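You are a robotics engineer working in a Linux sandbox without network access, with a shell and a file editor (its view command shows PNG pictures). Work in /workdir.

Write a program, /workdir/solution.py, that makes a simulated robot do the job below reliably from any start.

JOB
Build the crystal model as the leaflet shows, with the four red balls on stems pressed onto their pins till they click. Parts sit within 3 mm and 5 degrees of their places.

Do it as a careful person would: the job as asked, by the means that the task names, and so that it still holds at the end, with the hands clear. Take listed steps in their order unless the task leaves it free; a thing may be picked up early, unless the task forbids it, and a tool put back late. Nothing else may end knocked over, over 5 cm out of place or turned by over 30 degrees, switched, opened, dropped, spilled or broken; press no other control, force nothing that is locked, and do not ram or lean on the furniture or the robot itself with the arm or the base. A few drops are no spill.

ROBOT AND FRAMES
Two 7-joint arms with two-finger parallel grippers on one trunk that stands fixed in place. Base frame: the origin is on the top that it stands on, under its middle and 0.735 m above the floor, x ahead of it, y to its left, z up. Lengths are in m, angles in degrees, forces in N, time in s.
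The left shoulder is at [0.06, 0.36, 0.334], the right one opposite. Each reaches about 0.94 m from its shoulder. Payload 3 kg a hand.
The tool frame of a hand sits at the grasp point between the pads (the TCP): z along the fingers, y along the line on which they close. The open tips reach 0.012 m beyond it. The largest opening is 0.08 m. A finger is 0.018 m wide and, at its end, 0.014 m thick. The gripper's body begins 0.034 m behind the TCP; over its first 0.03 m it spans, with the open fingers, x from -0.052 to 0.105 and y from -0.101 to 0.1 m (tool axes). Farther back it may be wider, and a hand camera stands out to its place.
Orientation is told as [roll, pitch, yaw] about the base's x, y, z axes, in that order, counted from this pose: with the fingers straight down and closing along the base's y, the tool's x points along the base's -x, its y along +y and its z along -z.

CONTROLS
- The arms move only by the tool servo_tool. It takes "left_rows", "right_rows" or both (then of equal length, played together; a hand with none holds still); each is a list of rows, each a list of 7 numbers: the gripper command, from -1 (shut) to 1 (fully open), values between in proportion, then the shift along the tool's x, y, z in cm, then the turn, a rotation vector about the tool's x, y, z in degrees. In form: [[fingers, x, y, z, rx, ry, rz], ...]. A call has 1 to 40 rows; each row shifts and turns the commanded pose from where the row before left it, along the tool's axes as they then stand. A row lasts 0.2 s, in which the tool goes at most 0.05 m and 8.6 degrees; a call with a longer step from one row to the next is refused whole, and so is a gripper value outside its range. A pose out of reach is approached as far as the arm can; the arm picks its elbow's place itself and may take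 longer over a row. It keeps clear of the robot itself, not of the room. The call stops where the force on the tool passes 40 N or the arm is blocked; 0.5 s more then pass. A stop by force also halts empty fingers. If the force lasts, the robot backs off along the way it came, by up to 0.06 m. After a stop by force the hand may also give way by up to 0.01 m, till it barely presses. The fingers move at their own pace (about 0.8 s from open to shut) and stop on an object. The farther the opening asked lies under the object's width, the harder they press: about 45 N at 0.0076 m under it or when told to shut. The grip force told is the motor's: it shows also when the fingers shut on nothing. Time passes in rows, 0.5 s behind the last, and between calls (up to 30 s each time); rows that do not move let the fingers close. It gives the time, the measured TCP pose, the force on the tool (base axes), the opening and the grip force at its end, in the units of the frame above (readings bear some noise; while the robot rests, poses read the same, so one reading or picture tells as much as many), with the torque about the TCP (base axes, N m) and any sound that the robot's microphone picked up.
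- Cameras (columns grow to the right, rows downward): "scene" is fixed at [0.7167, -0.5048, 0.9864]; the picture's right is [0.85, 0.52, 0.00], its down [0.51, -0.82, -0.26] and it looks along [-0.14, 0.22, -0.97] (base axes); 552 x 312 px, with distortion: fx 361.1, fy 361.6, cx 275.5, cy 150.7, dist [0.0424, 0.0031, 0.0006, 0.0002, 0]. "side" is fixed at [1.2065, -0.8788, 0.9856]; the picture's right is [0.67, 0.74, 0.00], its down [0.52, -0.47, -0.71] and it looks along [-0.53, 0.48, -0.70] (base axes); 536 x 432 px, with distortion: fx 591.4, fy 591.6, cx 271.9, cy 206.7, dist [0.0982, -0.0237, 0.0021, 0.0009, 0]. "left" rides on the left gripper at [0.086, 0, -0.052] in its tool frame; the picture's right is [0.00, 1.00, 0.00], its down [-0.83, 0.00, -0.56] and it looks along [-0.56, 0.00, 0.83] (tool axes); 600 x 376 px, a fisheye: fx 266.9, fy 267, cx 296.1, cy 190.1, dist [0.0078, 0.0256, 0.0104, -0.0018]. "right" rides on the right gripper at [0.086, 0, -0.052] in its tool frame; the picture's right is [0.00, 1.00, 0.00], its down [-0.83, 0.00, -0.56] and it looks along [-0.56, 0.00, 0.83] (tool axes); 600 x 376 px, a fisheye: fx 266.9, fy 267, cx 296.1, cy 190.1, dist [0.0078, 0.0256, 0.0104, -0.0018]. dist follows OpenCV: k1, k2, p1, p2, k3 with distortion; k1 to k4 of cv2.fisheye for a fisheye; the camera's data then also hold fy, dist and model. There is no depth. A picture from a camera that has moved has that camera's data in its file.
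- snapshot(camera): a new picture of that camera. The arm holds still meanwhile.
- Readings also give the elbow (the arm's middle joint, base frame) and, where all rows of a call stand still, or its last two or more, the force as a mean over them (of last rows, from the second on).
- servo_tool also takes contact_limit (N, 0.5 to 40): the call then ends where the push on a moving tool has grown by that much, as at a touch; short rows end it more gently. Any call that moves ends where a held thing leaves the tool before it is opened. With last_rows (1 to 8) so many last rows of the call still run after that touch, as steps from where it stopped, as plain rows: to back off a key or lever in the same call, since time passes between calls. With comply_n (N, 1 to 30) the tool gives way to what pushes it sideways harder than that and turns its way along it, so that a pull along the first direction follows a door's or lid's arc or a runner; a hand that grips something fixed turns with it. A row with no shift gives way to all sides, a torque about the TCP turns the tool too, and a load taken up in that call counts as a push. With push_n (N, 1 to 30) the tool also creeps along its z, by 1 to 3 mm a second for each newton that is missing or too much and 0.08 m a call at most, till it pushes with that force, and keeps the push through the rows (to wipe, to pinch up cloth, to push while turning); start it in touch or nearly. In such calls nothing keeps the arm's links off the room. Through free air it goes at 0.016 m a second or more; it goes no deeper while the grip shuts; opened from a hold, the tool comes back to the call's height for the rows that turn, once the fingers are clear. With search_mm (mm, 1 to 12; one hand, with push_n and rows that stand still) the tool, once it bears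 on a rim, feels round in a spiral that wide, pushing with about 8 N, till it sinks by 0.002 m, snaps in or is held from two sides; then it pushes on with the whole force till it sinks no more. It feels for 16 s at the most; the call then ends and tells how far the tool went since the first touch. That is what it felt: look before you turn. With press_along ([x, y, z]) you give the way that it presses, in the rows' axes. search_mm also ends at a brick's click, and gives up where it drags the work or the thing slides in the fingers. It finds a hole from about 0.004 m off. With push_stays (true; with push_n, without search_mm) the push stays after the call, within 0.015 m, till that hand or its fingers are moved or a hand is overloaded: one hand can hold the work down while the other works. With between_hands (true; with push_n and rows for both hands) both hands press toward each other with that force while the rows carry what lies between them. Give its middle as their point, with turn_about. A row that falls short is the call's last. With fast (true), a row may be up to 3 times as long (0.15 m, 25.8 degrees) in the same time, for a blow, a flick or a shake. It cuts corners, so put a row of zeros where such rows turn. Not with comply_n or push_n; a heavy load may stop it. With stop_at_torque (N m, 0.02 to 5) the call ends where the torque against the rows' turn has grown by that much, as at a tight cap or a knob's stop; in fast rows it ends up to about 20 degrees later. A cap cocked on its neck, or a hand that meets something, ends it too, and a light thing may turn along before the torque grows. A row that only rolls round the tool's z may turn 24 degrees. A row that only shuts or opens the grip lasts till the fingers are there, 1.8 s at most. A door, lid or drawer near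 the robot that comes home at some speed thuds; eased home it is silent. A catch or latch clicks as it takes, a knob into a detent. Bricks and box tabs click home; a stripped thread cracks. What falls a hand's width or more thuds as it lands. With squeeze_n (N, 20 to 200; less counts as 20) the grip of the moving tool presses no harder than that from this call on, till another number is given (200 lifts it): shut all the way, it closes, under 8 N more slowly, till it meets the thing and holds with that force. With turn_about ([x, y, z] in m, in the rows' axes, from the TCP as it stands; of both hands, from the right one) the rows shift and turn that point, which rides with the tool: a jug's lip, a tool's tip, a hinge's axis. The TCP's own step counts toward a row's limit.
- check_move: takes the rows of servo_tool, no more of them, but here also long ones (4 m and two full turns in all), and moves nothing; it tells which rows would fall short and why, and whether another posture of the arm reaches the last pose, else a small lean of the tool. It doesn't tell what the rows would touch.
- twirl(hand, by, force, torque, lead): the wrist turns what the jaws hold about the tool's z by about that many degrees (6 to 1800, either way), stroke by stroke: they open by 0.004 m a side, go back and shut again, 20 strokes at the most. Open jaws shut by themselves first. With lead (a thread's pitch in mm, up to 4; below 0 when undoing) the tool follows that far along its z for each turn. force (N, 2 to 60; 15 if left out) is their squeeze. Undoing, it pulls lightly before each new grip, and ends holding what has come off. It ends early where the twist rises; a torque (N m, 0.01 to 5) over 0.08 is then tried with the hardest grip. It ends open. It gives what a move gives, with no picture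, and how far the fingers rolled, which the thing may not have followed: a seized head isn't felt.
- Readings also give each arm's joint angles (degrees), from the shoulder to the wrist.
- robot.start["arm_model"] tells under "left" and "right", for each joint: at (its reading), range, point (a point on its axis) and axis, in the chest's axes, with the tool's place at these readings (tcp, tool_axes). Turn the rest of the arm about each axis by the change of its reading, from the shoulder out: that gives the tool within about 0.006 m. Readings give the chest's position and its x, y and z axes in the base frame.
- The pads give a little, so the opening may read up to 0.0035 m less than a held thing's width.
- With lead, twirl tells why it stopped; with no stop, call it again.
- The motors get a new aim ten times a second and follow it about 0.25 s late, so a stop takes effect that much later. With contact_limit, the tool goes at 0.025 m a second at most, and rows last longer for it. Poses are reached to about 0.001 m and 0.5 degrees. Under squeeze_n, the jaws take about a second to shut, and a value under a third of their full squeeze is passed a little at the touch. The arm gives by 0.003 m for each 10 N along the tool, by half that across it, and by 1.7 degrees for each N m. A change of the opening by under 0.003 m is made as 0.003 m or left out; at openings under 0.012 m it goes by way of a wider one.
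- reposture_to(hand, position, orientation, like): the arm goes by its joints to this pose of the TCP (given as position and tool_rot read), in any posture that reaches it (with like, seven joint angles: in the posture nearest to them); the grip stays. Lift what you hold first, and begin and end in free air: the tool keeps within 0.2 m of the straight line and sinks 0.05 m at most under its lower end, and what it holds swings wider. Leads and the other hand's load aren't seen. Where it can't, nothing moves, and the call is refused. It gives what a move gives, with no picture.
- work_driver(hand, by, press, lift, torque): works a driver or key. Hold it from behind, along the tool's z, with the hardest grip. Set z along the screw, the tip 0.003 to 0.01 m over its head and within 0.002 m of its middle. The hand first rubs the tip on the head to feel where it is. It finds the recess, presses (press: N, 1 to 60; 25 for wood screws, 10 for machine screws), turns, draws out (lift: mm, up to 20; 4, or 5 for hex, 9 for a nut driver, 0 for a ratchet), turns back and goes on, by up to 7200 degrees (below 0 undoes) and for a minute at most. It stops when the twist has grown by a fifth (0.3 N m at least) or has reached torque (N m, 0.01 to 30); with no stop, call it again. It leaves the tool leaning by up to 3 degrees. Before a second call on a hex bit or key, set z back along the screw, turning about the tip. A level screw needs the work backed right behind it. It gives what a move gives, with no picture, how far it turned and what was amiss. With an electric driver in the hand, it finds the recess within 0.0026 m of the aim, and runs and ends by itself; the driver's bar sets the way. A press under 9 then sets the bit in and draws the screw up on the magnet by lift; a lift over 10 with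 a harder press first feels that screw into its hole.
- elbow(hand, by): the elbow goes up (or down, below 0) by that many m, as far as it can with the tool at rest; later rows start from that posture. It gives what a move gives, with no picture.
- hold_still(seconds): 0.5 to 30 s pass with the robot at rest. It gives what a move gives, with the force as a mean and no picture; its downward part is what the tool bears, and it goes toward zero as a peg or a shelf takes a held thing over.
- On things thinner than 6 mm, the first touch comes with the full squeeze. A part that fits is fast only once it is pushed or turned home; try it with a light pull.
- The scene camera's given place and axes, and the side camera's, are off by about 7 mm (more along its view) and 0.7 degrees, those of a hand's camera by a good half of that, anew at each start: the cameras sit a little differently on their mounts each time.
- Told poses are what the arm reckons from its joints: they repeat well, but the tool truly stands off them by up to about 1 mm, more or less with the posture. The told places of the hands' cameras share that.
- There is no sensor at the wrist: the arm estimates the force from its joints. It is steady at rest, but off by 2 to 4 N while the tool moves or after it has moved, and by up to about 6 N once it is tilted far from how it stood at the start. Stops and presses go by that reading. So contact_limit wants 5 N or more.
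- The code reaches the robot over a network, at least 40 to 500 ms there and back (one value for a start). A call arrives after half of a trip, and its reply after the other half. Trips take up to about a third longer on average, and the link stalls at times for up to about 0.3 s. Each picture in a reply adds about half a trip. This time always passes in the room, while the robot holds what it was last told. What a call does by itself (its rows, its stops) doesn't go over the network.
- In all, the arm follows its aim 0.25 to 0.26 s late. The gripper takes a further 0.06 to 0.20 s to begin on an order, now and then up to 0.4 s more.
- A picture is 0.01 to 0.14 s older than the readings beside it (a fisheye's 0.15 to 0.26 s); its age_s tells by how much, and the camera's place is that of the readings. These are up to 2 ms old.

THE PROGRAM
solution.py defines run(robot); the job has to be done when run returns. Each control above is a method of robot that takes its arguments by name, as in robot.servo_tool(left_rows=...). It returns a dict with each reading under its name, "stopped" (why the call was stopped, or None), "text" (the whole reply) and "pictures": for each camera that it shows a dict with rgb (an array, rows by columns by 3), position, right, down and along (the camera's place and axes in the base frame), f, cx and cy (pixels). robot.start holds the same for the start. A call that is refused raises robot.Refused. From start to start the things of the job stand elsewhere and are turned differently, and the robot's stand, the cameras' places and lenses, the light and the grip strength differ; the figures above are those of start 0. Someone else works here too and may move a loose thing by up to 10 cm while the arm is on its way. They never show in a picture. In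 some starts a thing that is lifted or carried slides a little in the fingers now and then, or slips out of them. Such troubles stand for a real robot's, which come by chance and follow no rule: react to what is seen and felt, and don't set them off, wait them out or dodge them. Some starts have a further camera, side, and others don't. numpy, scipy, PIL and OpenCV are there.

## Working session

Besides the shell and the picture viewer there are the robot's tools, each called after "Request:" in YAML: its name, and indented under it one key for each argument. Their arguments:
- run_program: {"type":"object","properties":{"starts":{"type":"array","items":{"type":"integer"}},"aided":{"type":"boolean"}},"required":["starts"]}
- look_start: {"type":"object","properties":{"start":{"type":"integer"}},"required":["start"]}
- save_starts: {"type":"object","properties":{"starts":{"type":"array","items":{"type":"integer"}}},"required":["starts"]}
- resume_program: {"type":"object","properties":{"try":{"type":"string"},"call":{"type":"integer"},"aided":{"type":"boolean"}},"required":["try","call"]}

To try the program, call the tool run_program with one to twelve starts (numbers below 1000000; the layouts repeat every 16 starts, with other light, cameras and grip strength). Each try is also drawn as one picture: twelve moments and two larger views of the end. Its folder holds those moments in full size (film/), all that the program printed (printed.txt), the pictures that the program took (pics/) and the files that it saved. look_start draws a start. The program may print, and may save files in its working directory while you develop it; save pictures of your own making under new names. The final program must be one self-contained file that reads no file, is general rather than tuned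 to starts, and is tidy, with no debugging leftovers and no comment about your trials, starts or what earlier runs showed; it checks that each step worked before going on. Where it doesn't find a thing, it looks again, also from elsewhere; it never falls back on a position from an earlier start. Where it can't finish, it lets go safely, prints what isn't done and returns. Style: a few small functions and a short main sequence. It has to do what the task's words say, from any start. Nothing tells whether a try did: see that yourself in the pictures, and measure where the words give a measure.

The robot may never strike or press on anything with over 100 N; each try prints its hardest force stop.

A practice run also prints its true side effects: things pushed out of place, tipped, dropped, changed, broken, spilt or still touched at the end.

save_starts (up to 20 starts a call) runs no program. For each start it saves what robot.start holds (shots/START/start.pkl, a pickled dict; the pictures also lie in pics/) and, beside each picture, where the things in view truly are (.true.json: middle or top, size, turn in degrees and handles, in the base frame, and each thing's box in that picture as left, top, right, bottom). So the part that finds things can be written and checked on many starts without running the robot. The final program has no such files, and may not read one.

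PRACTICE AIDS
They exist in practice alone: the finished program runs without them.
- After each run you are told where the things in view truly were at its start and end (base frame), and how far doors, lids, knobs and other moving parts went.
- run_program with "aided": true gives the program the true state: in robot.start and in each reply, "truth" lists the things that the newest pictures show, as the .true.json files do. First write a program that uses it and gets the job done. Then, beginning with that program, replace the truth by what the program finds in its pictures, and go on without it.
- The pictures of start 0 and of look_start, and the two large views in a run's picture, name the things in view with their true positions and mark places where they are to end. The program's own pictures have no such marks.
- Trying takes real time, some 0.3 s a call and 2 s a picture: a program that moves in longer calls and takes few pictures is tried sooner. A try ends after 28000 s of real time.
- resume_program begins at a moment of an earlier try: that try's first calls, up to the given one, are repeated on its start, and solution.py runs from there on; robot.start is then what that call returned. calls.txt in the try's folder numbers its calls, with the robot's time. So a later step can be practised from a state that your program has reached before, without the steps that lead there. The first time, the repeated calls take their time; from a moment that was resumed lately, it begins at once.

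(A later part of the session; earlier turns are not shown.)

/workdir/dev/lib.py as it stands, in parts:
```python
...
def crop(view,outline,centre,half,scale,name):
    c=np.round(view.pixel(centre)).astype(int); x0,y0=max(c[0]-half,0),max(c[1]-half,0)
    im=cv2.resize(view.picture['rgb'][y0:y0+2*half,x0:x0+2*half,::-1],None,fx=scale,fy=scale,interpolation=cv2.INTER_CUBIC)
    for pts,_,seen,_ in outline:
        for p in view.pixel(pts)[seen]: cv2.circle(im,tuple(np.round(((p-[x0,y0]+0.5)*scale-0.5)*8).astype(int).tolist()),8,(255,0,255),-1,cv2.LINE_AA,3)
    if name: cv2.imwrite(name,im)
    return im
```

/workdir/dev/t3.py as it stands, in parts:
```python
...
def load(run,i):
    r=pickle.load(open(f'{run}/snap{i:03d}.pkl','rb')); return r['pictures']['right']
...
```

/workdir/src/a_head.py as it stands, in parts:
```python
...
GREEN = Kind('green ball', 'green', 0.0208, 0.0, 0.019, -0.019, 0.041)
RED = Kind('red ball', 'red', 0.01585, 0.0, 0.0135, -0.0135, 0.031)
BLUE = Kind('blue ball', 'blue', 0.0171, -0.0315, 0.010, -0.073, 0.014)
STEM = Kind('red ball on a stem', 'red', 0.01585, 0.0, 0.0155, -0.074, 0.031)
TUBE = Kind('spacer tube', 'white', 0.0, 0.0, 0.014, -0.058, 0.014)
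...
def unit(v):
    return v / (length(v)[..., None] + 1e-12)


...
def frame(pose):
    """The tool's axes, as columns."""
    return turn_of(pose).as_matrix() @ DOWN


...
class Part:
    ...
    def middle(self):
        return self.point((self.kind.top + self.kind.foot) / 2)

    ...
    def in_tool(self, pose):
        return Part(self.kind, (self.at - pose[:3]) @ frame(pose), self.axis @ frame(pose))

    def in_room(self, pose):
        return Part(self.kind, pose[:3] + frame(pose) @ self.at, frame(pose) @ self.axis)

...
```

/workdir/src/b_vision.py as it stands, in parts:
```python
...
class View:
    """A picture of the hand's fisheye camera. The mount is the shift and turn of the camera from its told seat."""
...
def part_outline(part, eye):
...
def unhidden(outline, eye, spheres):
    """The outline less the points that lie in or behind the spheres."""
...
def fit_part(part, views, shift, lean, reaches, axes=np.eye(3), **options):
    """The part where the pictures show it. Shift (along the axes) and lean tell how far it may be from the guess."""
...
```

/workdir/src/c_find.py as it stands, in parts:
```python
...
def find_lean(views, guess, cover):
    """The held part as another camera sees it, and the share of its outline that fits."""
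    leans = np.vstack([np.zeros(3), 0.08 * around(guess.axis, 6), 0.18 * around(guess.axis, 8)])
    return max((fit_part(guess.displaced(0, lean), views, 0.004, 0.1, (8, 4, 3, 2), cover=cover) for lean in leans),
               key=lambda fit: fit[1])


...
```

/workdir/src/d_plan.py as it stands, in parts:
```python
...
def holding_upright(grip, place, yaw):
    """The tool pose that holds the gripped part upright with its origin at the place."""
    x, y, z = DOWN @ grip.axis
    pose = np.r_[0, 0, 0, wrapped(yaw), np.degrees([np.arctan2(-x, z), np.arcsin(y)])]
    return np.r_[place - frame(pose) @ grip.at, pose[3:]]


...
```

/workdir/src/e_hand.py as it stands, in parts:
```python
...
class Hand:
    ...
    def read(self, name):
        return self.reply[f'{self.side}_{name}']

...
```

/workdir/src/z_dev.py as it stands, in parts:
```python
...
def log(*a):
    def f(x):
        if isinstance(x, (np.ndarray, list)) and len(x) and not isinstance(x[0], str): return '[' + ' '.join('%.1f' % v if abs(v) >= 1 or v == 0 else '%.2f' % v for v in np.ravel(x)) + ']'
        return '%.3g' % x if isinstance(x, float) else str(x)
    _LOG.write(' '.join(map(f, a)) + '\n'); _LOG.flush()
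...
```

```bash
cd /workdir && python3 dev/anom.py 021 | cut -c1-220; awk '/^== 1[0-3] /{p=1} p' runs/021_start114/log.txt | awk '/did not go/{exit} {print}' | tac | awk '{print} /^==/{exit}' | tac | cut -c1-200 | grep -v "^      #"
```

```text
===== 021_start114 slots 19 real time 2.25e+03 cpu 183 | 
13 spacer t=595  spacer tube [187.2 -350.3 66.0] [4.4 55.0 0.0] short 0 
   #46 move [603.3 -296.7 120.1] [-0.21 55.2 0.27]  stopped in row 24 the force on the tool change None [3.0 0.90 -1.2] [5.0 52.3 -0.20 71.5 4.9 111.0 4.3]
   #46 down to 126 of 118
   #47 down to 228 of 118
   #47 ! side [4.9 -3.4 -0.98] axis [0.25 -5.5 0.29] share 0.575
   #51 down to 227 of 118
   #52 down to 226 of 118
   #53 down to 226 of 118
   #54 down to 226 of 118
   #54 ! side [0.41 -2.9 -5.6] axis [0.31 6.3 0.70] share 0.626
   #58 down to 226 of 118
   #60 down to 227 of 118
   #60 ! setback: Setback the spacer tube did not go on its post
   #60 ! survey 13 5 True
   #61 move [603.4 -296.5 120.2] [-0.18 55.3 1.3]  stopped in row 21 the force on the tool change None [1.9 -0.30 0.20] [4.6 51.1 0.20 71.1 4.8 113.0 3.9]
   #61 down to 142 of 118
   #62 move [602.2 -296.8 120.3] [-0.18 55.2 1.2]  stopped in row 19 the force on the tool change None [2.6 0.10 -1.2] [4.3 50.2 0.40 71.4 4.8 113.5 4.0]
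   #62 down to 152 of 118
   #62 ! side [2.5 -4.4 -2.3] axis [-0.54 -3.4 -0.91] share 0.669
   #66 down to 227 of 118
16 green t=969  green ball [859.9 -267.5 27.0] [126.6 10.0 -0.00] short 0 
   #75 move [606.3 -187.9 208.2] [59.7 10.5 0.48]  stopped in row 4 the held thing left the tool; None [1.6 1.5 -0.60] [6.8 56.1 3.3 51.7 -12.5 67.8 -114.0]
   #75 ! setback: Setback the green ball is not in the fingers
   #75 move [520.0 -300.0 330.0] [30.0 0.0 0.0]  None None [2.3 1.0 -0.10] [8.5 60.8 1.2 28.0 -9.9 86.4 -117.6]
   #75 ! rest by joints
   #75 ! survey 16 3 False
17 green t=1.08e+03  green ball [932.3 -268.6 27.0] [171.0 42.0 0.0] short 3.01 
   #81 down to 187 of 151
   #82 down to 188 of 151
   #83 down to 187 of 151
18 green t=1.14e+03  green ball [931.4 -340.9 27.0] [181.3 30.0 0.00] short 0 
   #87 down to 189 of 151
   #88 down to 190 of 151
===== 021_start119 slots 19 real time 1.68e+03 cpu 135 | 
4 green t=187  green ball [794.1 -224.8 27.0] [40.4 -0.0 0.0] short 0 
   #13 ! slid [-0.06 0.97 -19.7] 0.111 0.781
   #13 grip [-0.59 0.68 19.7] axis [0.10 -0.10 0.00] share 0.781 gap 37.3
   #15 move [604.1 -295.8 147.5] [59.9 0.04 -0.36]  stopped in row 8 the held thing left the tool; thud [-1.7 -0.20 1.5] [3.8 12.2 2.9 127.4 -1.2 40.2 -52.5]
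   #15 ! setback: Setback the green ball is not in the fingers
   #15 ! survey 5 14 False
9 red t=457  red ball on a stem [178.6 -242.0 82.0] [44.8 50.0 0.00] short 0 
   #34 down to 109 of 96
   #35 down to 109 of 96
   #35 ! side [3.2 1.7 -0.71] axis [2.2 -1.2 2.7] share 0.881
13 spacer t=666  spacer tube [168.7 -321.3 66.0] [19.6 55.0 0.0] short 3.01 
   #50 ! setback: Setback the arm did not get where it was sent (out of reach)
   #50 ! survey 13 6 False
== 13 spacer tube Post(x=0.055, y=-0.055, tip=0.17) t 595
  plan spacer tube [187.2 -350.3 66.0] [4.4 55.0 0.0] short 0 cost 10.7 room 14.5 
    elbow [5.1 0.81] [1.5 0.01] 1.1
    drift [1.4 0.44]
    hover [0.19 0.18 -0.00] share 0.825 q [5.6 -6.1 -1.4 168.0 0.20 73.2 -0.10]
    shut [-0.31 0.43 -0.27] [2.2 1.5 -0.70]
    grip [-1.1 0.47 -0.25] axis [0.10 -0.06 0.14] share 0.65 gap 12.9
  setting 1.61 -0.207 0.118
    grip [-1.7 0.28 -0.48] axis [0.08 -0.10 0.12] share 0.575 gap 12.9
    plate [0.06 0.32] -0.0825 share 0.946
    miss [0.18 -1.4 -11.5] [-0.28 -0.14 0.04]
    move [603.3 -296.7 120.1] [-0.21 55.2 0.27] miss [0.82 1.1 6.6] [-0.18 -0.26 0.08] stopped in row 24 (right hand): the force on the tool change None [3.0 0.90 -1.2] [5.0 52.3 -0.20 71.5 4.9 111.0 
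    down to 126 of 118 [3.0 0.90 -1.2]
    grip [-1.6 0.39 -0.56] axis [0.08 -0.03 0.12] share 0.625 gap 12.9
    plate [-0.06 0.07] -0.012 share 0.903
    miss [-1.9 -1.5 0.01] [0.15 0.29 -0.05]
    move [601.7 -296.7 120.0] [-0.21 55.2 0.41] miss [-0.09 0.54 108.6] [-0.17 0.41 -0.02] stopped in row 4 (right hand): the force on the tool changed None [1.0 0.10 2.4] [4.6 44.8 0.0 69.5 5.1 121.2
    down to 228 of 118 [1.0 0.10 2.4]
  ! side [4.9 -3.4 -0.98] axis [0.25 -5.5 0.29] share 0.575
  setting 1.71 -0.301 0.118
    grip [-2.7 -0.13 -1.1] axis [-0.08 0.07 -0.15] share 0.675 gap 12.9
    plate [-0.01 0.01] 0.101 share 0.892
    miss [-0.24 -0.12 -11.4] [-0.03 -0.28 -0.26]
    move [602.4 -296.1 120.8] [-0.30 60.6 0.62] miss [0.34 -0.18 108.4] [-0.04 -0.13 -0.03] stopped in row 4 (right hand): the force on the tool changed None [0.70 0.90 1.9] [6.8 49.9 -3.9 62.1 7.4 12
    down to 227 of 118 [0.70 0.90 1.9]
    grip [-3.3 0.35 -0.07] axis [0.07 -0.08 0.12] share 0.725 gap 12.9
    plate [-0.03 0.32] -0.0438 share 0.926
    miss [1.5 -0.05 0.96] [0.04 0.21 0.17]
    move [604.4 -296.3 121.9] [-0.30 60.7 0.76] miss [-0.11 0.35 107.3] [-0.06 0.10 0.17] stopped in row 4 (right hand): the force on the tool changed None [2.0 0.50 0.60] [6.6 50.8 -3.7 60.6 7.5 129.
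    down to 226 of 118 [2.0 0.50 0.60]
  setting 1.55 -0.245 0.118
    grip [-3.7 -0.23 -0.32] axis [-0.09 -0.00 -0.16] share 0.7 gap 12.9
    plate [0.03 -0.32] 0.0373 share 0.903
    miss [0.49 1.6 -11.7] [0.10 0.21 -0.01]
    move [602.6 -294.5 122.1] [-0.24 60.7 0.58] miss [0.21 -0.17 107.0] [-0.10 -0.11 0.01] stopped in row 5 (right hand): the force on the tool changed None [0.70 -0.10 -0.60] [6.7 50.1 -3.5 61.9 7.3 
    down to 226 of 118 [0.70 -0.10 -0.60]
    grip [-3.9 -0.15 -0.14] axis [0.01 -0.03 0.02] share 0.775 gap 12.9
    plate [0.09 0.04] -0.0258 share 0.958
    miss [0.09 -3.0 0.26] [-0.00 0.24 0.01]
    move [602.7 -297.6 122.4] [-0.24 60.7 0.60] miss [-0.09 -0.19 106.7] [-0.10 -0.14 -0.01] stopped in row 4 (right hand): the force on the tool changed None [1.2 0.80 0.40] [6.5 50.0 -3.5 62.0 7.1 1
    down to 226 of 118 [1.2 0.80 0.40]
  ! side [0.41 -2.9 -5.6] axis [0.31 6.3 0.70] share 0.626
    elbow [7.1 1.8] [2.4 0.79] 1.2
  setting 1.57 -0.233 0.118
    grip [-3.2 0.36 0.66] axis [0.05 -0.31 0.06] share 0.65 gap 12.9
    plate [-0.02 0.04] 0.00819 share 0.946
    miss [-1.5 -0.80 -11.8] [0.03 0.14 -0.24]
    move [600.4 -296.6 122.0] [-0.23 54.8 1.4] miss [-0.54 -0.20 106.5] [-0.03 -0.14 0.24] stopped in row 4 (right hand): the force on the tool changed None [1.5 0.50 1.9] [4.9 43.3 -0.60 71.6 5.8 119
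    down to 226 of 118 [1.5 0.50 1.9]
    grip [-2.5 0.24 0.24] axis [-0.04 -0.27 -0.06] share 0.675 gap 12.9
    plate [0.21 -0.09] 0.0387 share 0.956
    miss [6.4 -0.03 -0.62] [0.03 0.42 -0.31]
    grip [-1.7 -0.02 -0.26] axis [-0.08 -0.23 -0.13] share 0.6 gap 12.9
    plate [-0.23 -0.16] -0.132 share 0.882
    miss [0.45 -0.03 -0.78] [0.07 0.36 -0.05]
    move [606.5 -296.5 120.2] [-0.23 55.3 1.2] miss [-0.15 0.43 107.8] [-0.00 0.23 -0.37] stopped in row 4 (right hand): the force on the tool changed None [1.3 -1.5 -0.90] [5.0 45.8 -0.70 67.7 5.5 12
    down to 227 of 118 [1.3 -1.5 -0.90]
```

```bash
cd /workdir && awk '/^== 17 /{p=1} p' runs/021_start114/log.txt | cut -c1-170 | grep -v "    move"; echo; awk '/^== 13 /{p=1} /^== 14/{p=0} p' runs/021_start119/log.txt | cut -c1-230 | head -12; ls runs/021_start114/*.pkl; grep -n "side$" runs/021_start114/log.txt | head -3
```

```text
== 17 green ball Post(x=-0.055, y=-0.055, tip=0.17) t 1.08e+03
  plan green ball [932.3 -268.6 27.0] [171.0 42.0 0.0] short 3.01 cost 17.1 room 3.82 
    elbow [14.1 7.2] [1.7 0.22] 1.3
    drift [8.1 5.9]
    hover [-0.98 -0.52 -0.01] share 0.734 q [0.0 69.9 8.1 56.5 -50.6 17.7 -127.0]
      #79 hover
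    shut [0.83 1.9 3.0] [0.70 -0.10 1.0]
    grip [1.1 1.1 3.1] axis [-0.12 -0.51 -0.11] share 0.75 gap 39.6
      #80 grip
  setting 0.803 120 0.151
    grip [1.7 1.2 2.7] axis [-0.33 -0.31 -0.30] share 0.875 gap 39.6
      #81 grip
    plate [2.5 -2.3] -1.14 share 0.918
    miss [1.8 -1.7 -12.6] [-0.23 0.22 -0.60]
    down to 187 of 151 [0.30 0.40 -1.8]
    grip [1.8 1.0 2.5] axis [-0.08 -0.10 -0.08] share 0.875 gap 39.6
      #82 grip
    plate [0.47 -0.08] -0.152 share 0.985
    miss [1.0 -1.3 -0.49] [0.26 0.01 -0.06]
    down to 188 of 151 [-2.0 4.5 1.5]
  setting 0.59 118 0.151
    grip [1.4 0.71 2.8] axis [0.05 -0.16 0.05] share 0.859 gap 39.6
      #83 grip
    plate [0.00 0.18] -0.0251 share 0.97
    miss [0.11 0.43 -10.9] [-0.08 -0.23 0.16]
    down to 187 of 151 [1.1 2.0 -1.9]
    grip [1.3 1.3 2.8] axis [0.05 -0.09 0.05] share 0.875 gap 39.6
      #84 grip
    plate [-0.42 -0.16] 0.00531 share 0.969
    miss [-0.32 1.6 0.74] [-0.04 0.37 0.09]
    down to 152 of 151 [1.7 1.4 -2.4]
    filled 0.688
== 18 green ball Post(x=0.055, y=-0.055, tip=0.17) t 1.14e+03
  plan green ball [931.4 -340.9 27.0] [181.3 30.0 0.00] short 0 cost 8.9 room 6.61 
    elbow [23.1 23.9] [2.2 2.6] 1.7
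    drift [2.4 1.3]
    hover [-0.94 -0.12 -0.00] share 0.703 q [-0.20 69.9 2.4 53.6 -3.4 26.5 -178.8]
      #85 hover
    shut [0.20 0.53 -0.34] [1.1 0.40 -0.90]
    grip [-0.29 0.94 -0.31] axis [0.02 -0.27 0.01] share 0.587 gap 39.8
      #86 grip
  setting 0.508 58.4 0.151
    grip [0.33 0.63 -0.52] axis [-0.48 -0.40 -0.28] share 0.812 gap 39.8
      #87 grip
    plate [0.10 -0.12] -0.0517 share 0.958
    miss [0.01 -0.47 -12.4] [0.14 0.27 -0.79]
    down to 189 of 151 [0.50 2.3 -1.0]
    grip [0.18 0.67 -0.46] axis [-0.44 0.06 -0.26] share 0.758 gap 39.8
      #88 grip
    plate [-0.21 -0.30] 0.0401 share 0.958
    miss [-0.96 -1.1 -0.38] [0.14 0.11 -0.27]
    down to 190 of 151 [2.2 1.4 -0.40]
  setting 0.0475 58.4 0.152
    grip [0.28 0.70 -0.27] axis [-0.09 -0.15 -0.05] share 0.75 gap 39.8
      #89 grip
    plate [0.10 -0.16] -0.0026 share 0.917
    miss [0.15 0.25 -12.0] [0.12 0.36 0.15]
    down to 153 of 152 [1.3 5.1 -0.60]
    filled 0.812
    elbow [50.6 15.8] [8.5 1.8] 2.8
    elbow [8.5 1.8] [0.20 0.14] 1.2
real time 2.25e+03 cpu 183

== 13 spacer tube Post(x=0.055, y=-0.055, tip=0.17) t 666
  plan spacer tube [168.7 -321.3 66.0] [19.6 55.0 0.0] short 3.01 cost 16.2 room 5.43 
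    elbow [5.1 0.91] [0.10 0.16] 0.9
    drift [1.0 0.28]
    hover [-0.76 -0.46 -0.00] share 0.775 q [18.8 -7.4 1.0 169.6 0.30 72.9 -0.10]
      #50 hover
    move [170.8 -320.8 101.5] [19.6 55.0 0.0] miss [0.04 0.96 11.9] [0.00 0.10 0.0] None None [-0.30 0.10 0.0] [18.7 -3.9 1.0 169.3 0.20 69.7 0.0]
  ! setback: Setback the arm did not get where it was sent (out of reach)
    elbow [40.5 11.0] [4.0 0.98] 2.2
    elbow [4.0 0.98] [0.90 0.29] 0.9
    elbow [68.3 36.1] [27.2 6.4] 4
    elbow [27.2 6.4] [0.40 0.20] 1.7
runs/021_start114/scene.pkl
runs/021_start114/side050.pkl
runs/021_start114/side057.pkl
runs/021_start114/side065.pkl
296:      #48 side
297:      #49 side
298:      #50 side
```

```bash
cd /workdir && cat > dev/t26.py <<'E'
exec(open('/workdir/dev/lib.py').read())
K={k.name:k for k in(GREEN,RED,BLUE,STEM,TUBE)}
rows=[]
for f in sorted(glob.glob('/workdir/runs/021_start114/side*.pkl')):
    P,pose,name,at,axis,cover=pickle.load(open(f,'rb'))
    V=[View(p,np.zeros(6)) for p in P]; g=Part(K[name],at,axis).in_room(pose)
    part,share=find_lean(V,g,cover); fo=part.in_tool(pose)
    print(f,np.round(at*1000,1),np.round(fo.at*1000,1),'tilt guess',holding_upright(Part(K[name],at,axis),np.zeros(3),0)[4:],'found',holding_upright(fo,np.zeros(3),0)[4:],share)
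    rows.append(np.hstack([crop(v,unhidden(part_outline(part,v.eye),v.eye,cover),part.middle(),70,3,None) for v in V]))
cv2.imwrite('m.png',np.vstack(rows))
E
python3 dev/t26.py
```

```text
/workdir/runs/021_start114/side050.pkl [-1.6  0.4 -0.6] [ 4.9 -3.4 -1. ] tilt guess [55.18789418  0.41363972] found [60.70311662  0.78961414] 0.575
/workdir/runs/021_start114/side057.pkl [-3.9 -0.2 -0.1] [ 0.4 -2.9 -5.6] tilt guess [60.74751899  0.59967986] found [54.46749571  1.35766648] 0.6260162601626016
/workdir/runs/021_start114/side065.pkl [-1.6  0.1 -0.1] [ 2.5 -4.4 -2.3] tilt guess [55.24694065  1.19076846] found [58.67591541  0.13131288] 0.66875
```

View /workdir/tmp/m.png

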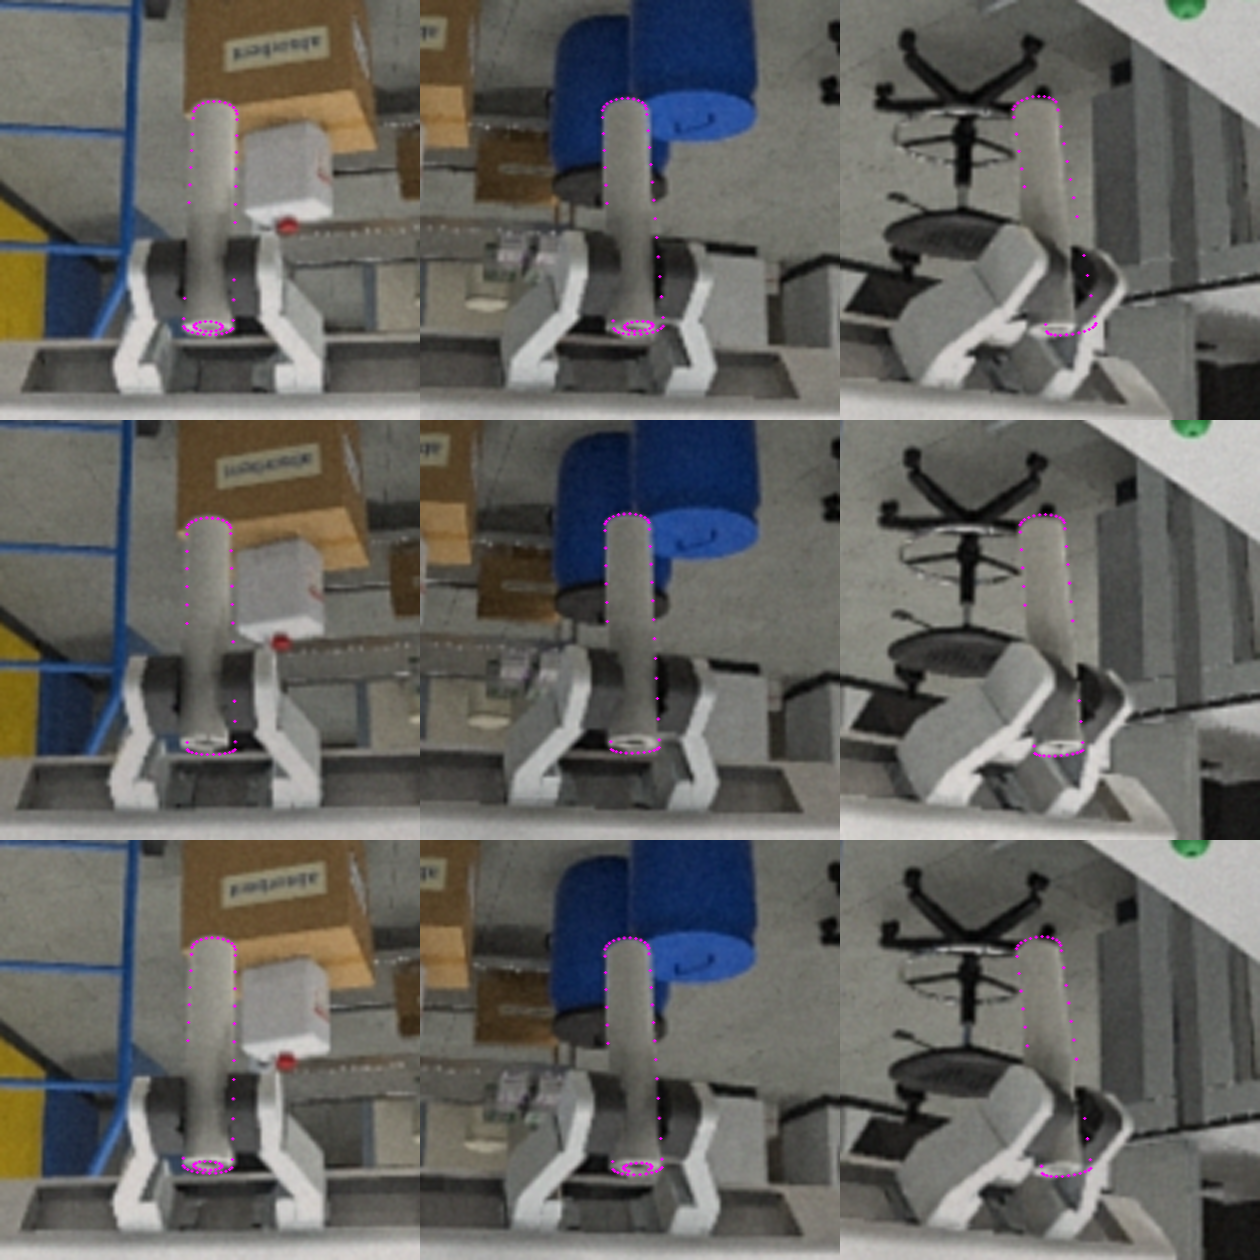

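```bash
cd /workdir && cat > dev/t27.py <<'E'
exec(open('/workdir/dev/lib.py').read())
import multiprocessing as mp
K={k.name:k for k in(GREEN,RED,BLUE,STEM,TUBE)}
def tl(p): return np.round(holding_upright(p,np.zeros(3),0)[4:],1)
def one(f):
    try: P,pose,name,at,axis,cover=pickle.load(open(f,'rb'))
    except Exception as e: return f+' unreadable'
    if len(P)!=3 or len(pose)!=6: return f+' old'
    V=[View(p,np.zeros(6)) for p in P]; g0=Part(K[name],at,axis); g=g0.in_room(pose)
    part,share=find_lean(V,g,cover)
    out=f'{f.split("/")[3]} {f[-7:-4]} {name[:5]} guess {tl(g0)} old {tl(part.in_tool(pose))} {share:.2f}'
    fits=[fit_part(part,[v],0.004,0.1,(4,3,2),cover=cover) for v in V]
    N=[unit(np.cross(p.axis,v.eye-p.middle())) for v,(p,s) in zip(V,fits)]
    for extra in ([],[frame(pose)[:,1]]):
        if extra and name.startswith('red'): continue
        u,s,vt=np.linalg.svd(N+extra); a=vt[2]*np.sign(vt[2]@g.axis)
        out+=f' | new {tl(Part(g.kind,g.at,a).in_tool(pose))} res {np.degrees(s[2]):.1f} cond {s[1]:.2f}'
    out+=' sh '+str(np.round([s for p,s in fits],2))+' angles '+str(np.round([np.degrees(np.arccos(abs(n@frame(pose)[:,1]))) for n in N]))
    return out
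if __name__=='__main__':
    with mp.Pool() as p:
        for r in p.imap(one,sorted(glob.glob('/workdir/runs/01[4-9]*/side*.pkl')+glob.glob('/workdir/runs/02*/side*.pkl'))): print(r,flush=True)
E
time python3 dev/t27.py
```

```text
014_start47 041 red b guess [50.1  0.1] old [50.1 -0.6] 0.82 | new [51.6 -0.8] res 0.0 cond 0.72 sh [0.9  0.86 0.83] angles [10. 19. 52.]
014_start57 040 red b guess [50.   0.1] old [49.7  6.1] 0.75 | new [49.4  6. ] res 0.2 cond 0.69 sh [0.89 0.93 0.92] angles [11. 19. 49.]
015_start74 039 red b guess [49.9  0. ] old [51.6  3.8] 0.70 | new [51.3  4.4] res 0.0 cond 0.72 sh [0.77 0.93 0.86] angles [10. 21. 52.]
016_start101 035 red b guess [49.8  0.1] old [36.   7.7] 0.63 | new [36.5  7.4] res 0.3 cond 0.69 sh [0.58 0.74 0.67] angles [12. 19. 49.]
017_start103 054 space guess [55.   0.2] old [55.2 -0.1] 0.78 | new [55.6 -0.1] res 0.3 cond 0.74 | new [55.6 -0. ] res 0.4 cond 0.79 sh [0.76 0.76 0.71] angles [11. 19. 52.]
020_start122 038 red b guess [49.9 -0.1] old [56.3 13.8] 0.73 | new [55.9 14.6] res 0.1 cond 0.69 sh [0.73 0.93 0.89] angles [15. 28. 56.]
021_start114 050 space guess [55.2  0.4] old [60.7  0.8] 0.57 | new [58.9  0.3] res 1.3 cond 0.74 | new [58.9  0.2] res 1.3 cond 0.79 sh [0.64 0.66 0.69] angles [11. 18. 52.]
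021_start114 057 space guess [60.7  0.6] old [54.5  1.4] 0.63 | new [56.   0.2] res 0.1 cond 0.72 | new [56.1  0.1] res 0.2 cond 0.77 sh [0.68 0.86 0.79] angles [11. 18. 50.]
021_start114 065 space guess [55.2  1.2] old [58.7  0.1] 0.67 | new [58.4  0.1] res 0.7 cond 0.73 | new [58.5  0. ] res 0.7 cond 0.78 sh [0.72 0.85 0.69] angles [11. 19. 52.]
021_start119 038 red b guess [50.2  0.3] old [51.4  3.8] 0.88 | new [51.4  3.7] res 0.2 cond 0.71 sh [0.8  0.91 0.87] angles [ 9. 21. 52.]
real	0m32.985s
user	1m3.751s
sys	0m0.230s
```

```bash
cd /workdir && grep -n "plate \|^==\|! \|^plate" runs/021_start114/log.txt | awk -F: '$1>280' | cut -c1-110 | tail -62;  awk '/^== 16 /{p=1} /^== 17/{p=0} p' runs/021_start114/log.txt | cut -c1-250 | grep -v "ball \[\|tube \["
```

```text
285:    plate [0.06 0.32] -0.0825 share 0.946
291:    plate [-0.06 0.07] -0.012 share 0.903
295:  ! side [4.9 -3.4 -0.98] axis [0.25 -5.5 0.29] share 0.575
302:    plate [-0.01 0.01] 0.101 share 0.892
308:    plate [-0.03 0.32] -0.0438 share 0.926
315:    plate [0.03 -0.32] 0.0373 share 0.903
321:    plate [0.09 0.04] -0.0258 share 0.958
325:  ! side [0.41 -2.9 -5.6] axis [0.31 6.3 0.70] share 0.626
333:    plate [-0.02 0.04] 0.00819 share 0.946
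339:    plate [0.21 -0.09] 0.0387 share 0.956
343:    plate [-0.23 -0.16] -0.132 share 0.882
347:  ! setback: Setback the spacer tube did not go on its post
350:plate [550.0 -241.5] -0.183 0.604
374:  ! survey 13 5 True
378:    plate [-0.06 0.43] -0.0947 share 0.956
384:    plate [0.09 -0.14] -0.136 share 0.957
388:  ! side [2.5 -4.4 -2.3] axis [-0.54 -3.4 -0.91] share 0.669
395:    plate [-0.27 -0.01] -0.0315 share 0.949
401:    plate [0.07 -0.17] -0.002 share 0.907
405:== 14 red ball Post(x=0.0, y=0.0, tip=0.1645) t 904
417:    plate [-0.14 0.11] 0.0795 share 0.966
421:== 15 green ball Post(x=-0.055, y=0.055, tip=0.17) t 937
432:    plate [0.10 -0.31] 0.0682 share 0.973
436:== 16 green ball Post(x=0.055, y=0.055, tip=0.17) t 969
448:  ! setback: Setback the green ball is not in the fingers
450:  ! rest by joints
453:plate [549.5 -241.9] -0.427 0.542
459:  ! survey 16 3 False
471:    plate [0.18 0.61] 0.135 share 1
475:== 17 green ball Post(x=-0.055, y=-0.055, tip=0.17) t 1.08e+03
487:    plate [2.5 -2.3] -1.14 share 0.918
493:    plate [0.47 -0.08] -0.152 share 0.985
500:    plate [0.00 0.18] -0.0251 share 0.97
506:    plate [-0.42 -0.16] 0.00531 share 0.969
510:== 18 green ball Post(x=0.055, y=-0.055, tip=0.17) t 1.14e+03
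522:    plate [0.10 -0.12] -0.0517 share 0.958
528:    plate [-0.21 -0.30] 0.0401 share 0.958
535:    plate [0.10 -0.16] -0.0026 share 0.917
== 16 green ball Post(x=0.055, y=0.055, tip=0.17) t 969
    route 42.4 0
    elbow [4.4 1.3] [2.0 0.49] 1.1
    drift [1.8 1.6]
    hover [-0.68 1.0 -0.01] share 0.766 q [7.3 65.8 1.8 51.6 -12.4 58.4 -112.3]
      #74 hover
    shut [-0.37 -0.20 0.65] [1.5 0.50 -0.70]
    grip [-0.09 1.6 -0.83] axis [0.47 -0.40 0.08] share 0.836 gap 39.8
      #75 grip
  setting 0.272 59.7 0.151
    move [606.3 -187.9 208.2] [59.7 10.5 0.48] miss [252.8 -78.8 -2.6] [67.2 -0.40 -0.58] stopped in row 4 (right hand): the held thing left the tool; None [1.6 1.5 -0.60] [6.8 56.1 3.3 51.7 -12.5 67.8 -114.0]
  ! setback: Setback the green ball is not in the fingers
    move [520.0 -300.0 330.0] [30.0 0.0 0.0] miss [338.5 33.5 -19.7] [96.9 10.1 -0.10] None None [2.3 1.0 -0.10] [8.5 60.8 1.2 28.0 -9.9 86.4 -117.6]
  ! rest by joints
    elbow [68.5 36.6] [27.4 6.7] 4.1
    elbow [27.4 6.7] [0.90 0.27] 1.8
plate [549.5 -241.9] -0.427 0.542
    filled 0.266
  ! survey 16 3 False
    elbow [12.4 4.7] [2.7 0.70] 1.3
    drift [3.3 2.2]
    hover [-0.75 0.80 -0.01] share 0.719 q [5.4 61.9 3.3 60.0 -10.3 49.9 -143.8]
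      #76 hover
    shut [0.25 -0.23 0.26] [-0.60 -0.10 -0.20]
    grip [-0.68 1.3 -0.13] axis [0.09 -0.46 0.02] share 0.797 gap 39.6
      #77 grip
  setting 0.392 59.6 0.151
    grip [0.58 0.19 -0.40] axis [0.02 -0.30 0.00] share 0.828 gap 39.6
      #78 grip
    plate [0.18 0.61] 0.135 share 1
    miss [-0.16 1.6 -11.9] [-0.21 0.06 -0.08]
    down to 152 of 151 [1.7 1.9 -0.90]
    filled 0.844
```

```bash
cd /workdir && cat > dev/shifts.py <<'E'
import re,glob,sys,numpy as np
for f in sorted(glob.glob('/workdir/runs/01[4-9]*/log.txt')+glob.glob('/workdir/runs/0[2-9]*/log.txt')):
    plan=slot=drift=None
    for l in open(f):
        if l.startswith('=='): slot=l.split()[1]
        if l.startswith('  plan'): plan=l.strip()
        if l.startswith('    drift'): drift=l.strip()
        m=re.match(r'    plate \[(.*?)\] (\S+)',l)
        if m:
            d=np.array(m[1].split(),float)
            if np.linalg.norm(d)>1.3 or abs(float(m[2]))>0.5: print(f.split('/')[3],slot,d,m[2],plan[:110],drift)
E
python3 dev/shifts.py; echo; grep -h "plan green" runs/01[45]*/log.txt runs/02*/log.txt | awk '{gsub(/[][]/,""); if ($4>900) print $4,$5,$7,$8,"short",$11,"room",$15}' | sort -k8 -n | head -30
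```

```text
014_start47 9 [ 0.8 -1.3] 0.0647 plan red ball on a stem [212.0 -281.0 82.0] [42.5 50.0 0.0] short 0 cost 12.3 room 39.7 drift [2.5 0.74]
014_start47 9 [-0.74  1.2 ] 0.0766 plan red ball on a stem [212.0 -281.0 82.0] [42.5 50.0 0.0] short 0 cost 12.3 room 39.7 drift [2.5 0.74]
014_start49 18 [ 0.12 -1.3 ] 0.0237 plan green ball [902.3 -371.8 27.0] [149.2 20.0 -0.00] short 0 cost 6.86 room 7.3 drift [1.4 1.1]
014_start53 8 [1.2 1. ] 0.0919 plan red ball on a stem [232.6 -279.7 82.0] [39.9 50.0 0.00] short 0 cost 10.8 room 17.9 drift [1.8 0.98]
014_start54 2 [ 0.75 -1.  ] 0.52 plan green ball [725.4 -247.1 27.0] [24.6 -0.0 0.0] short 0 cost 5.03 room 10 drift [0.20 0.02]
014_start54 17 [-1.3  -0.18] 0.178 plan green ball [902.2 -390.4 27.0] [177.9 35.0 -0.00] short 0 cost 10.7 room 5.62 drift [0.70 1.2]
015_start60 9 [ 1.7  -0.98] -0.221 plan red ball on a stem [225.3 -203.6 82.0] [43.4 50.0 0.0] short 0 cost 11.7 room 49.5 drift [2.3 0.01]
015_start60 10 [-3.2  -0.18] 0.043 plan spacer tube [368.0 -360.9 66.0] [29.8 10.0 0.00] short 0 cost 4.52 room 12.2 drift [0.60 0.72]
015_start60 17 [1.9  0.27] -0.0183 plan green ball [919.2 -387.8 27.0] [178.1 35.0 0.0] short 0 cost 10.3 room 6.11 drift [1.2 1.4]
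017_start103 8 [ 1.3  -0.37] 0.0754 plan red ball on a stem [241.8 -247.7 82.0] [46.7 50.0 0.0] short 0 cost 10.6 room 10.3 drift [0.30 0.84]
018_start108 7 [0.61 0.08] 0.522 plan red ball on a stem [287.9 -234.4 82.0] [-31.1 -0.0 -15.0] short 0 cost 9.36 room 10.3 drift [4.5 0.96]
020_start113 9 [ 1.1  -0.89] 0.176 plan red ball on a stem [174.3 -246.6 82.0] [44.8 50.0 0.0] short 0 cost 12.4 room 35.8 drift [2.7 0.17]
020_start113 10 [-1.3   0.88] -0.0381 plan spacer tube [378.0 -295.9 66.0] [41.4 -0.0 0.0] short 0 cost 3.33 room 23.4 drift [1.3 0.36]
020_start120 9 [ 0.51 -1.5 ] 0.0256 plan red ball on a stem [213.5 -164.2 82.0] [21.9 50.0 -0.00] short 0 cost 11.6 room 16.1 drift [2.2 0.58]
020_start120 10 [-1.2   0.85] -0.0402 plan spacer tube [413.5 -225.7 66.0] [20.8 -0.0 0.0] short 0 cost 2.84 room 18.7 drift [0.20 0.43]
020_start122 8 [1.2  0.51] -0.0282 plan red ball on a stem [263.0 -229.3 82.0] [17.8 50.0 0.0] short 0 cost 10.4 room 15.5 drift [1.7 0.35]
020_start122 9 [-1.3  -0.21] 0.00165 plan red ball on a stem [205.5 -202.4 82.0] [47.3 50.0 -0.00] short 0 cost 11.9 room 32.7 drift [0.0 0.10]
020_start122 9 [ 1.3 -1.1] 0.00111 plan red ball on a stem [205.5 -202.4 82.0] [47.3 50.0 -0.00] short 0 cost 11.9 room 32.7 drift [0.0 0.10]
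021_start114 7 [-0.47 -1.3 ] 0.0645 plan red ball on a stem [275.0 -226.0 82.0] [-43.1 -0.0 -15.0] short 0 cost 10.4 room 7.61 drift [1.2 0.84]
021_start114 8 [1.2  0.65] 0.0319 plan red ball on a stem [216.5 -250.6 82.0] [35.0 50.0 0.0] short 0 cost 10.9 room 11.8 drift [1.8 0.10]
021_start114 9 [ 0.97 -1.6 ] -0.0238 plan red ball on a stem [158.0 -275.3 82.0] [40.8 50.0 0.00] short 0 cost 12.7 room 17.1 drift [2.1 0.56]
021_start114 10 [-0.92  1.  ] 0.0146 plan spacer tube [367.4 -273.8 66.0] [45.7 -0.0 0.0] short 0 cost 3.38 room 18.3 drift [1.4 0.38]
021_start114 17 [ 2.5 -2.3] -1.14 plan green ball [932.3 -268.6 27.0] [171.0 42.0 0.0] short 3.01 cost 17.1 room 3.82 drift [8.1 5.9]

904.4 -309.2 153.4 20.0 short 0 room 3.44
948.9 -272.2 185.6 39.0 short 9.02 room 3.6
932.6 -264.9 171.2 42.0 short 3.01 room 3.64
936.9 -300.7 183.9 35.0 short 6.01 room 3.71
948.7 -274.0 185.5 39.0 short 9.02 room 3.74
916.0 -204.4 175.3 30.0 short 6.01 room 3.78
916.0 -203.5 175.4 30.0 short 6.01 room 3.79
932.3 -268.6 171.0 42.0 short 3.01 room 3.82
919.8 -202.6 175.4 30.0 short 6.01 room 3.83
935.3 -301.4 183.8 39.0 short 6.01 room 3.86
933.4 -266.9 171.1 42.0 short 3.01 room 3.88
925.8 -268.4 171.0 35.0 short 6.01 room 4.1
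933.9 -300.5 183.9 39.0 short 6.01 room 4.19
938.9 -228.6 188.5 35.0 short 6.01 room 4.47
901.5 -237.5 158.3 20.0 short 3.01 room 4.54
925.0 -269.6 156.0 30.0 short 6.01 room 4.65
937.0 -313.6 153.0 39.0 short 3.01 room 4.76
936.7 -314.0 153.0 39.0 short 3.01 room 5.07
919.6 -248.1 172.4 30.0 short 0 room 5.12
919.3 -246.5 172.5 30.0 short 0 room 5.24
935.7 -313.5 153.0 39.0 short 3.01 room 5.26
936.4 -313.3 153.1 39.0 short 3.01 room 5.33
947.2 -291.2 184.4 42.0 short 3.01 room 5.41
956.9 -344.0 181.0 42.0 short 9.02 room 5.54
956.9 -345.8 180.9 42.0 short 9.02 room 5.59
902.2 -390.4 177.9 35.0 short 0 room 5.62
901.6 -393.1 177.7 20.0 short 3.01 room 5.65
932.4 -308.3 153.4 39.0 short 0 room 5.78
944.3 -319.6 182.6 39.0 short 0 room 5.89
923.4 -222.9 174.0 30.0 short 6.01 room 5.91
```

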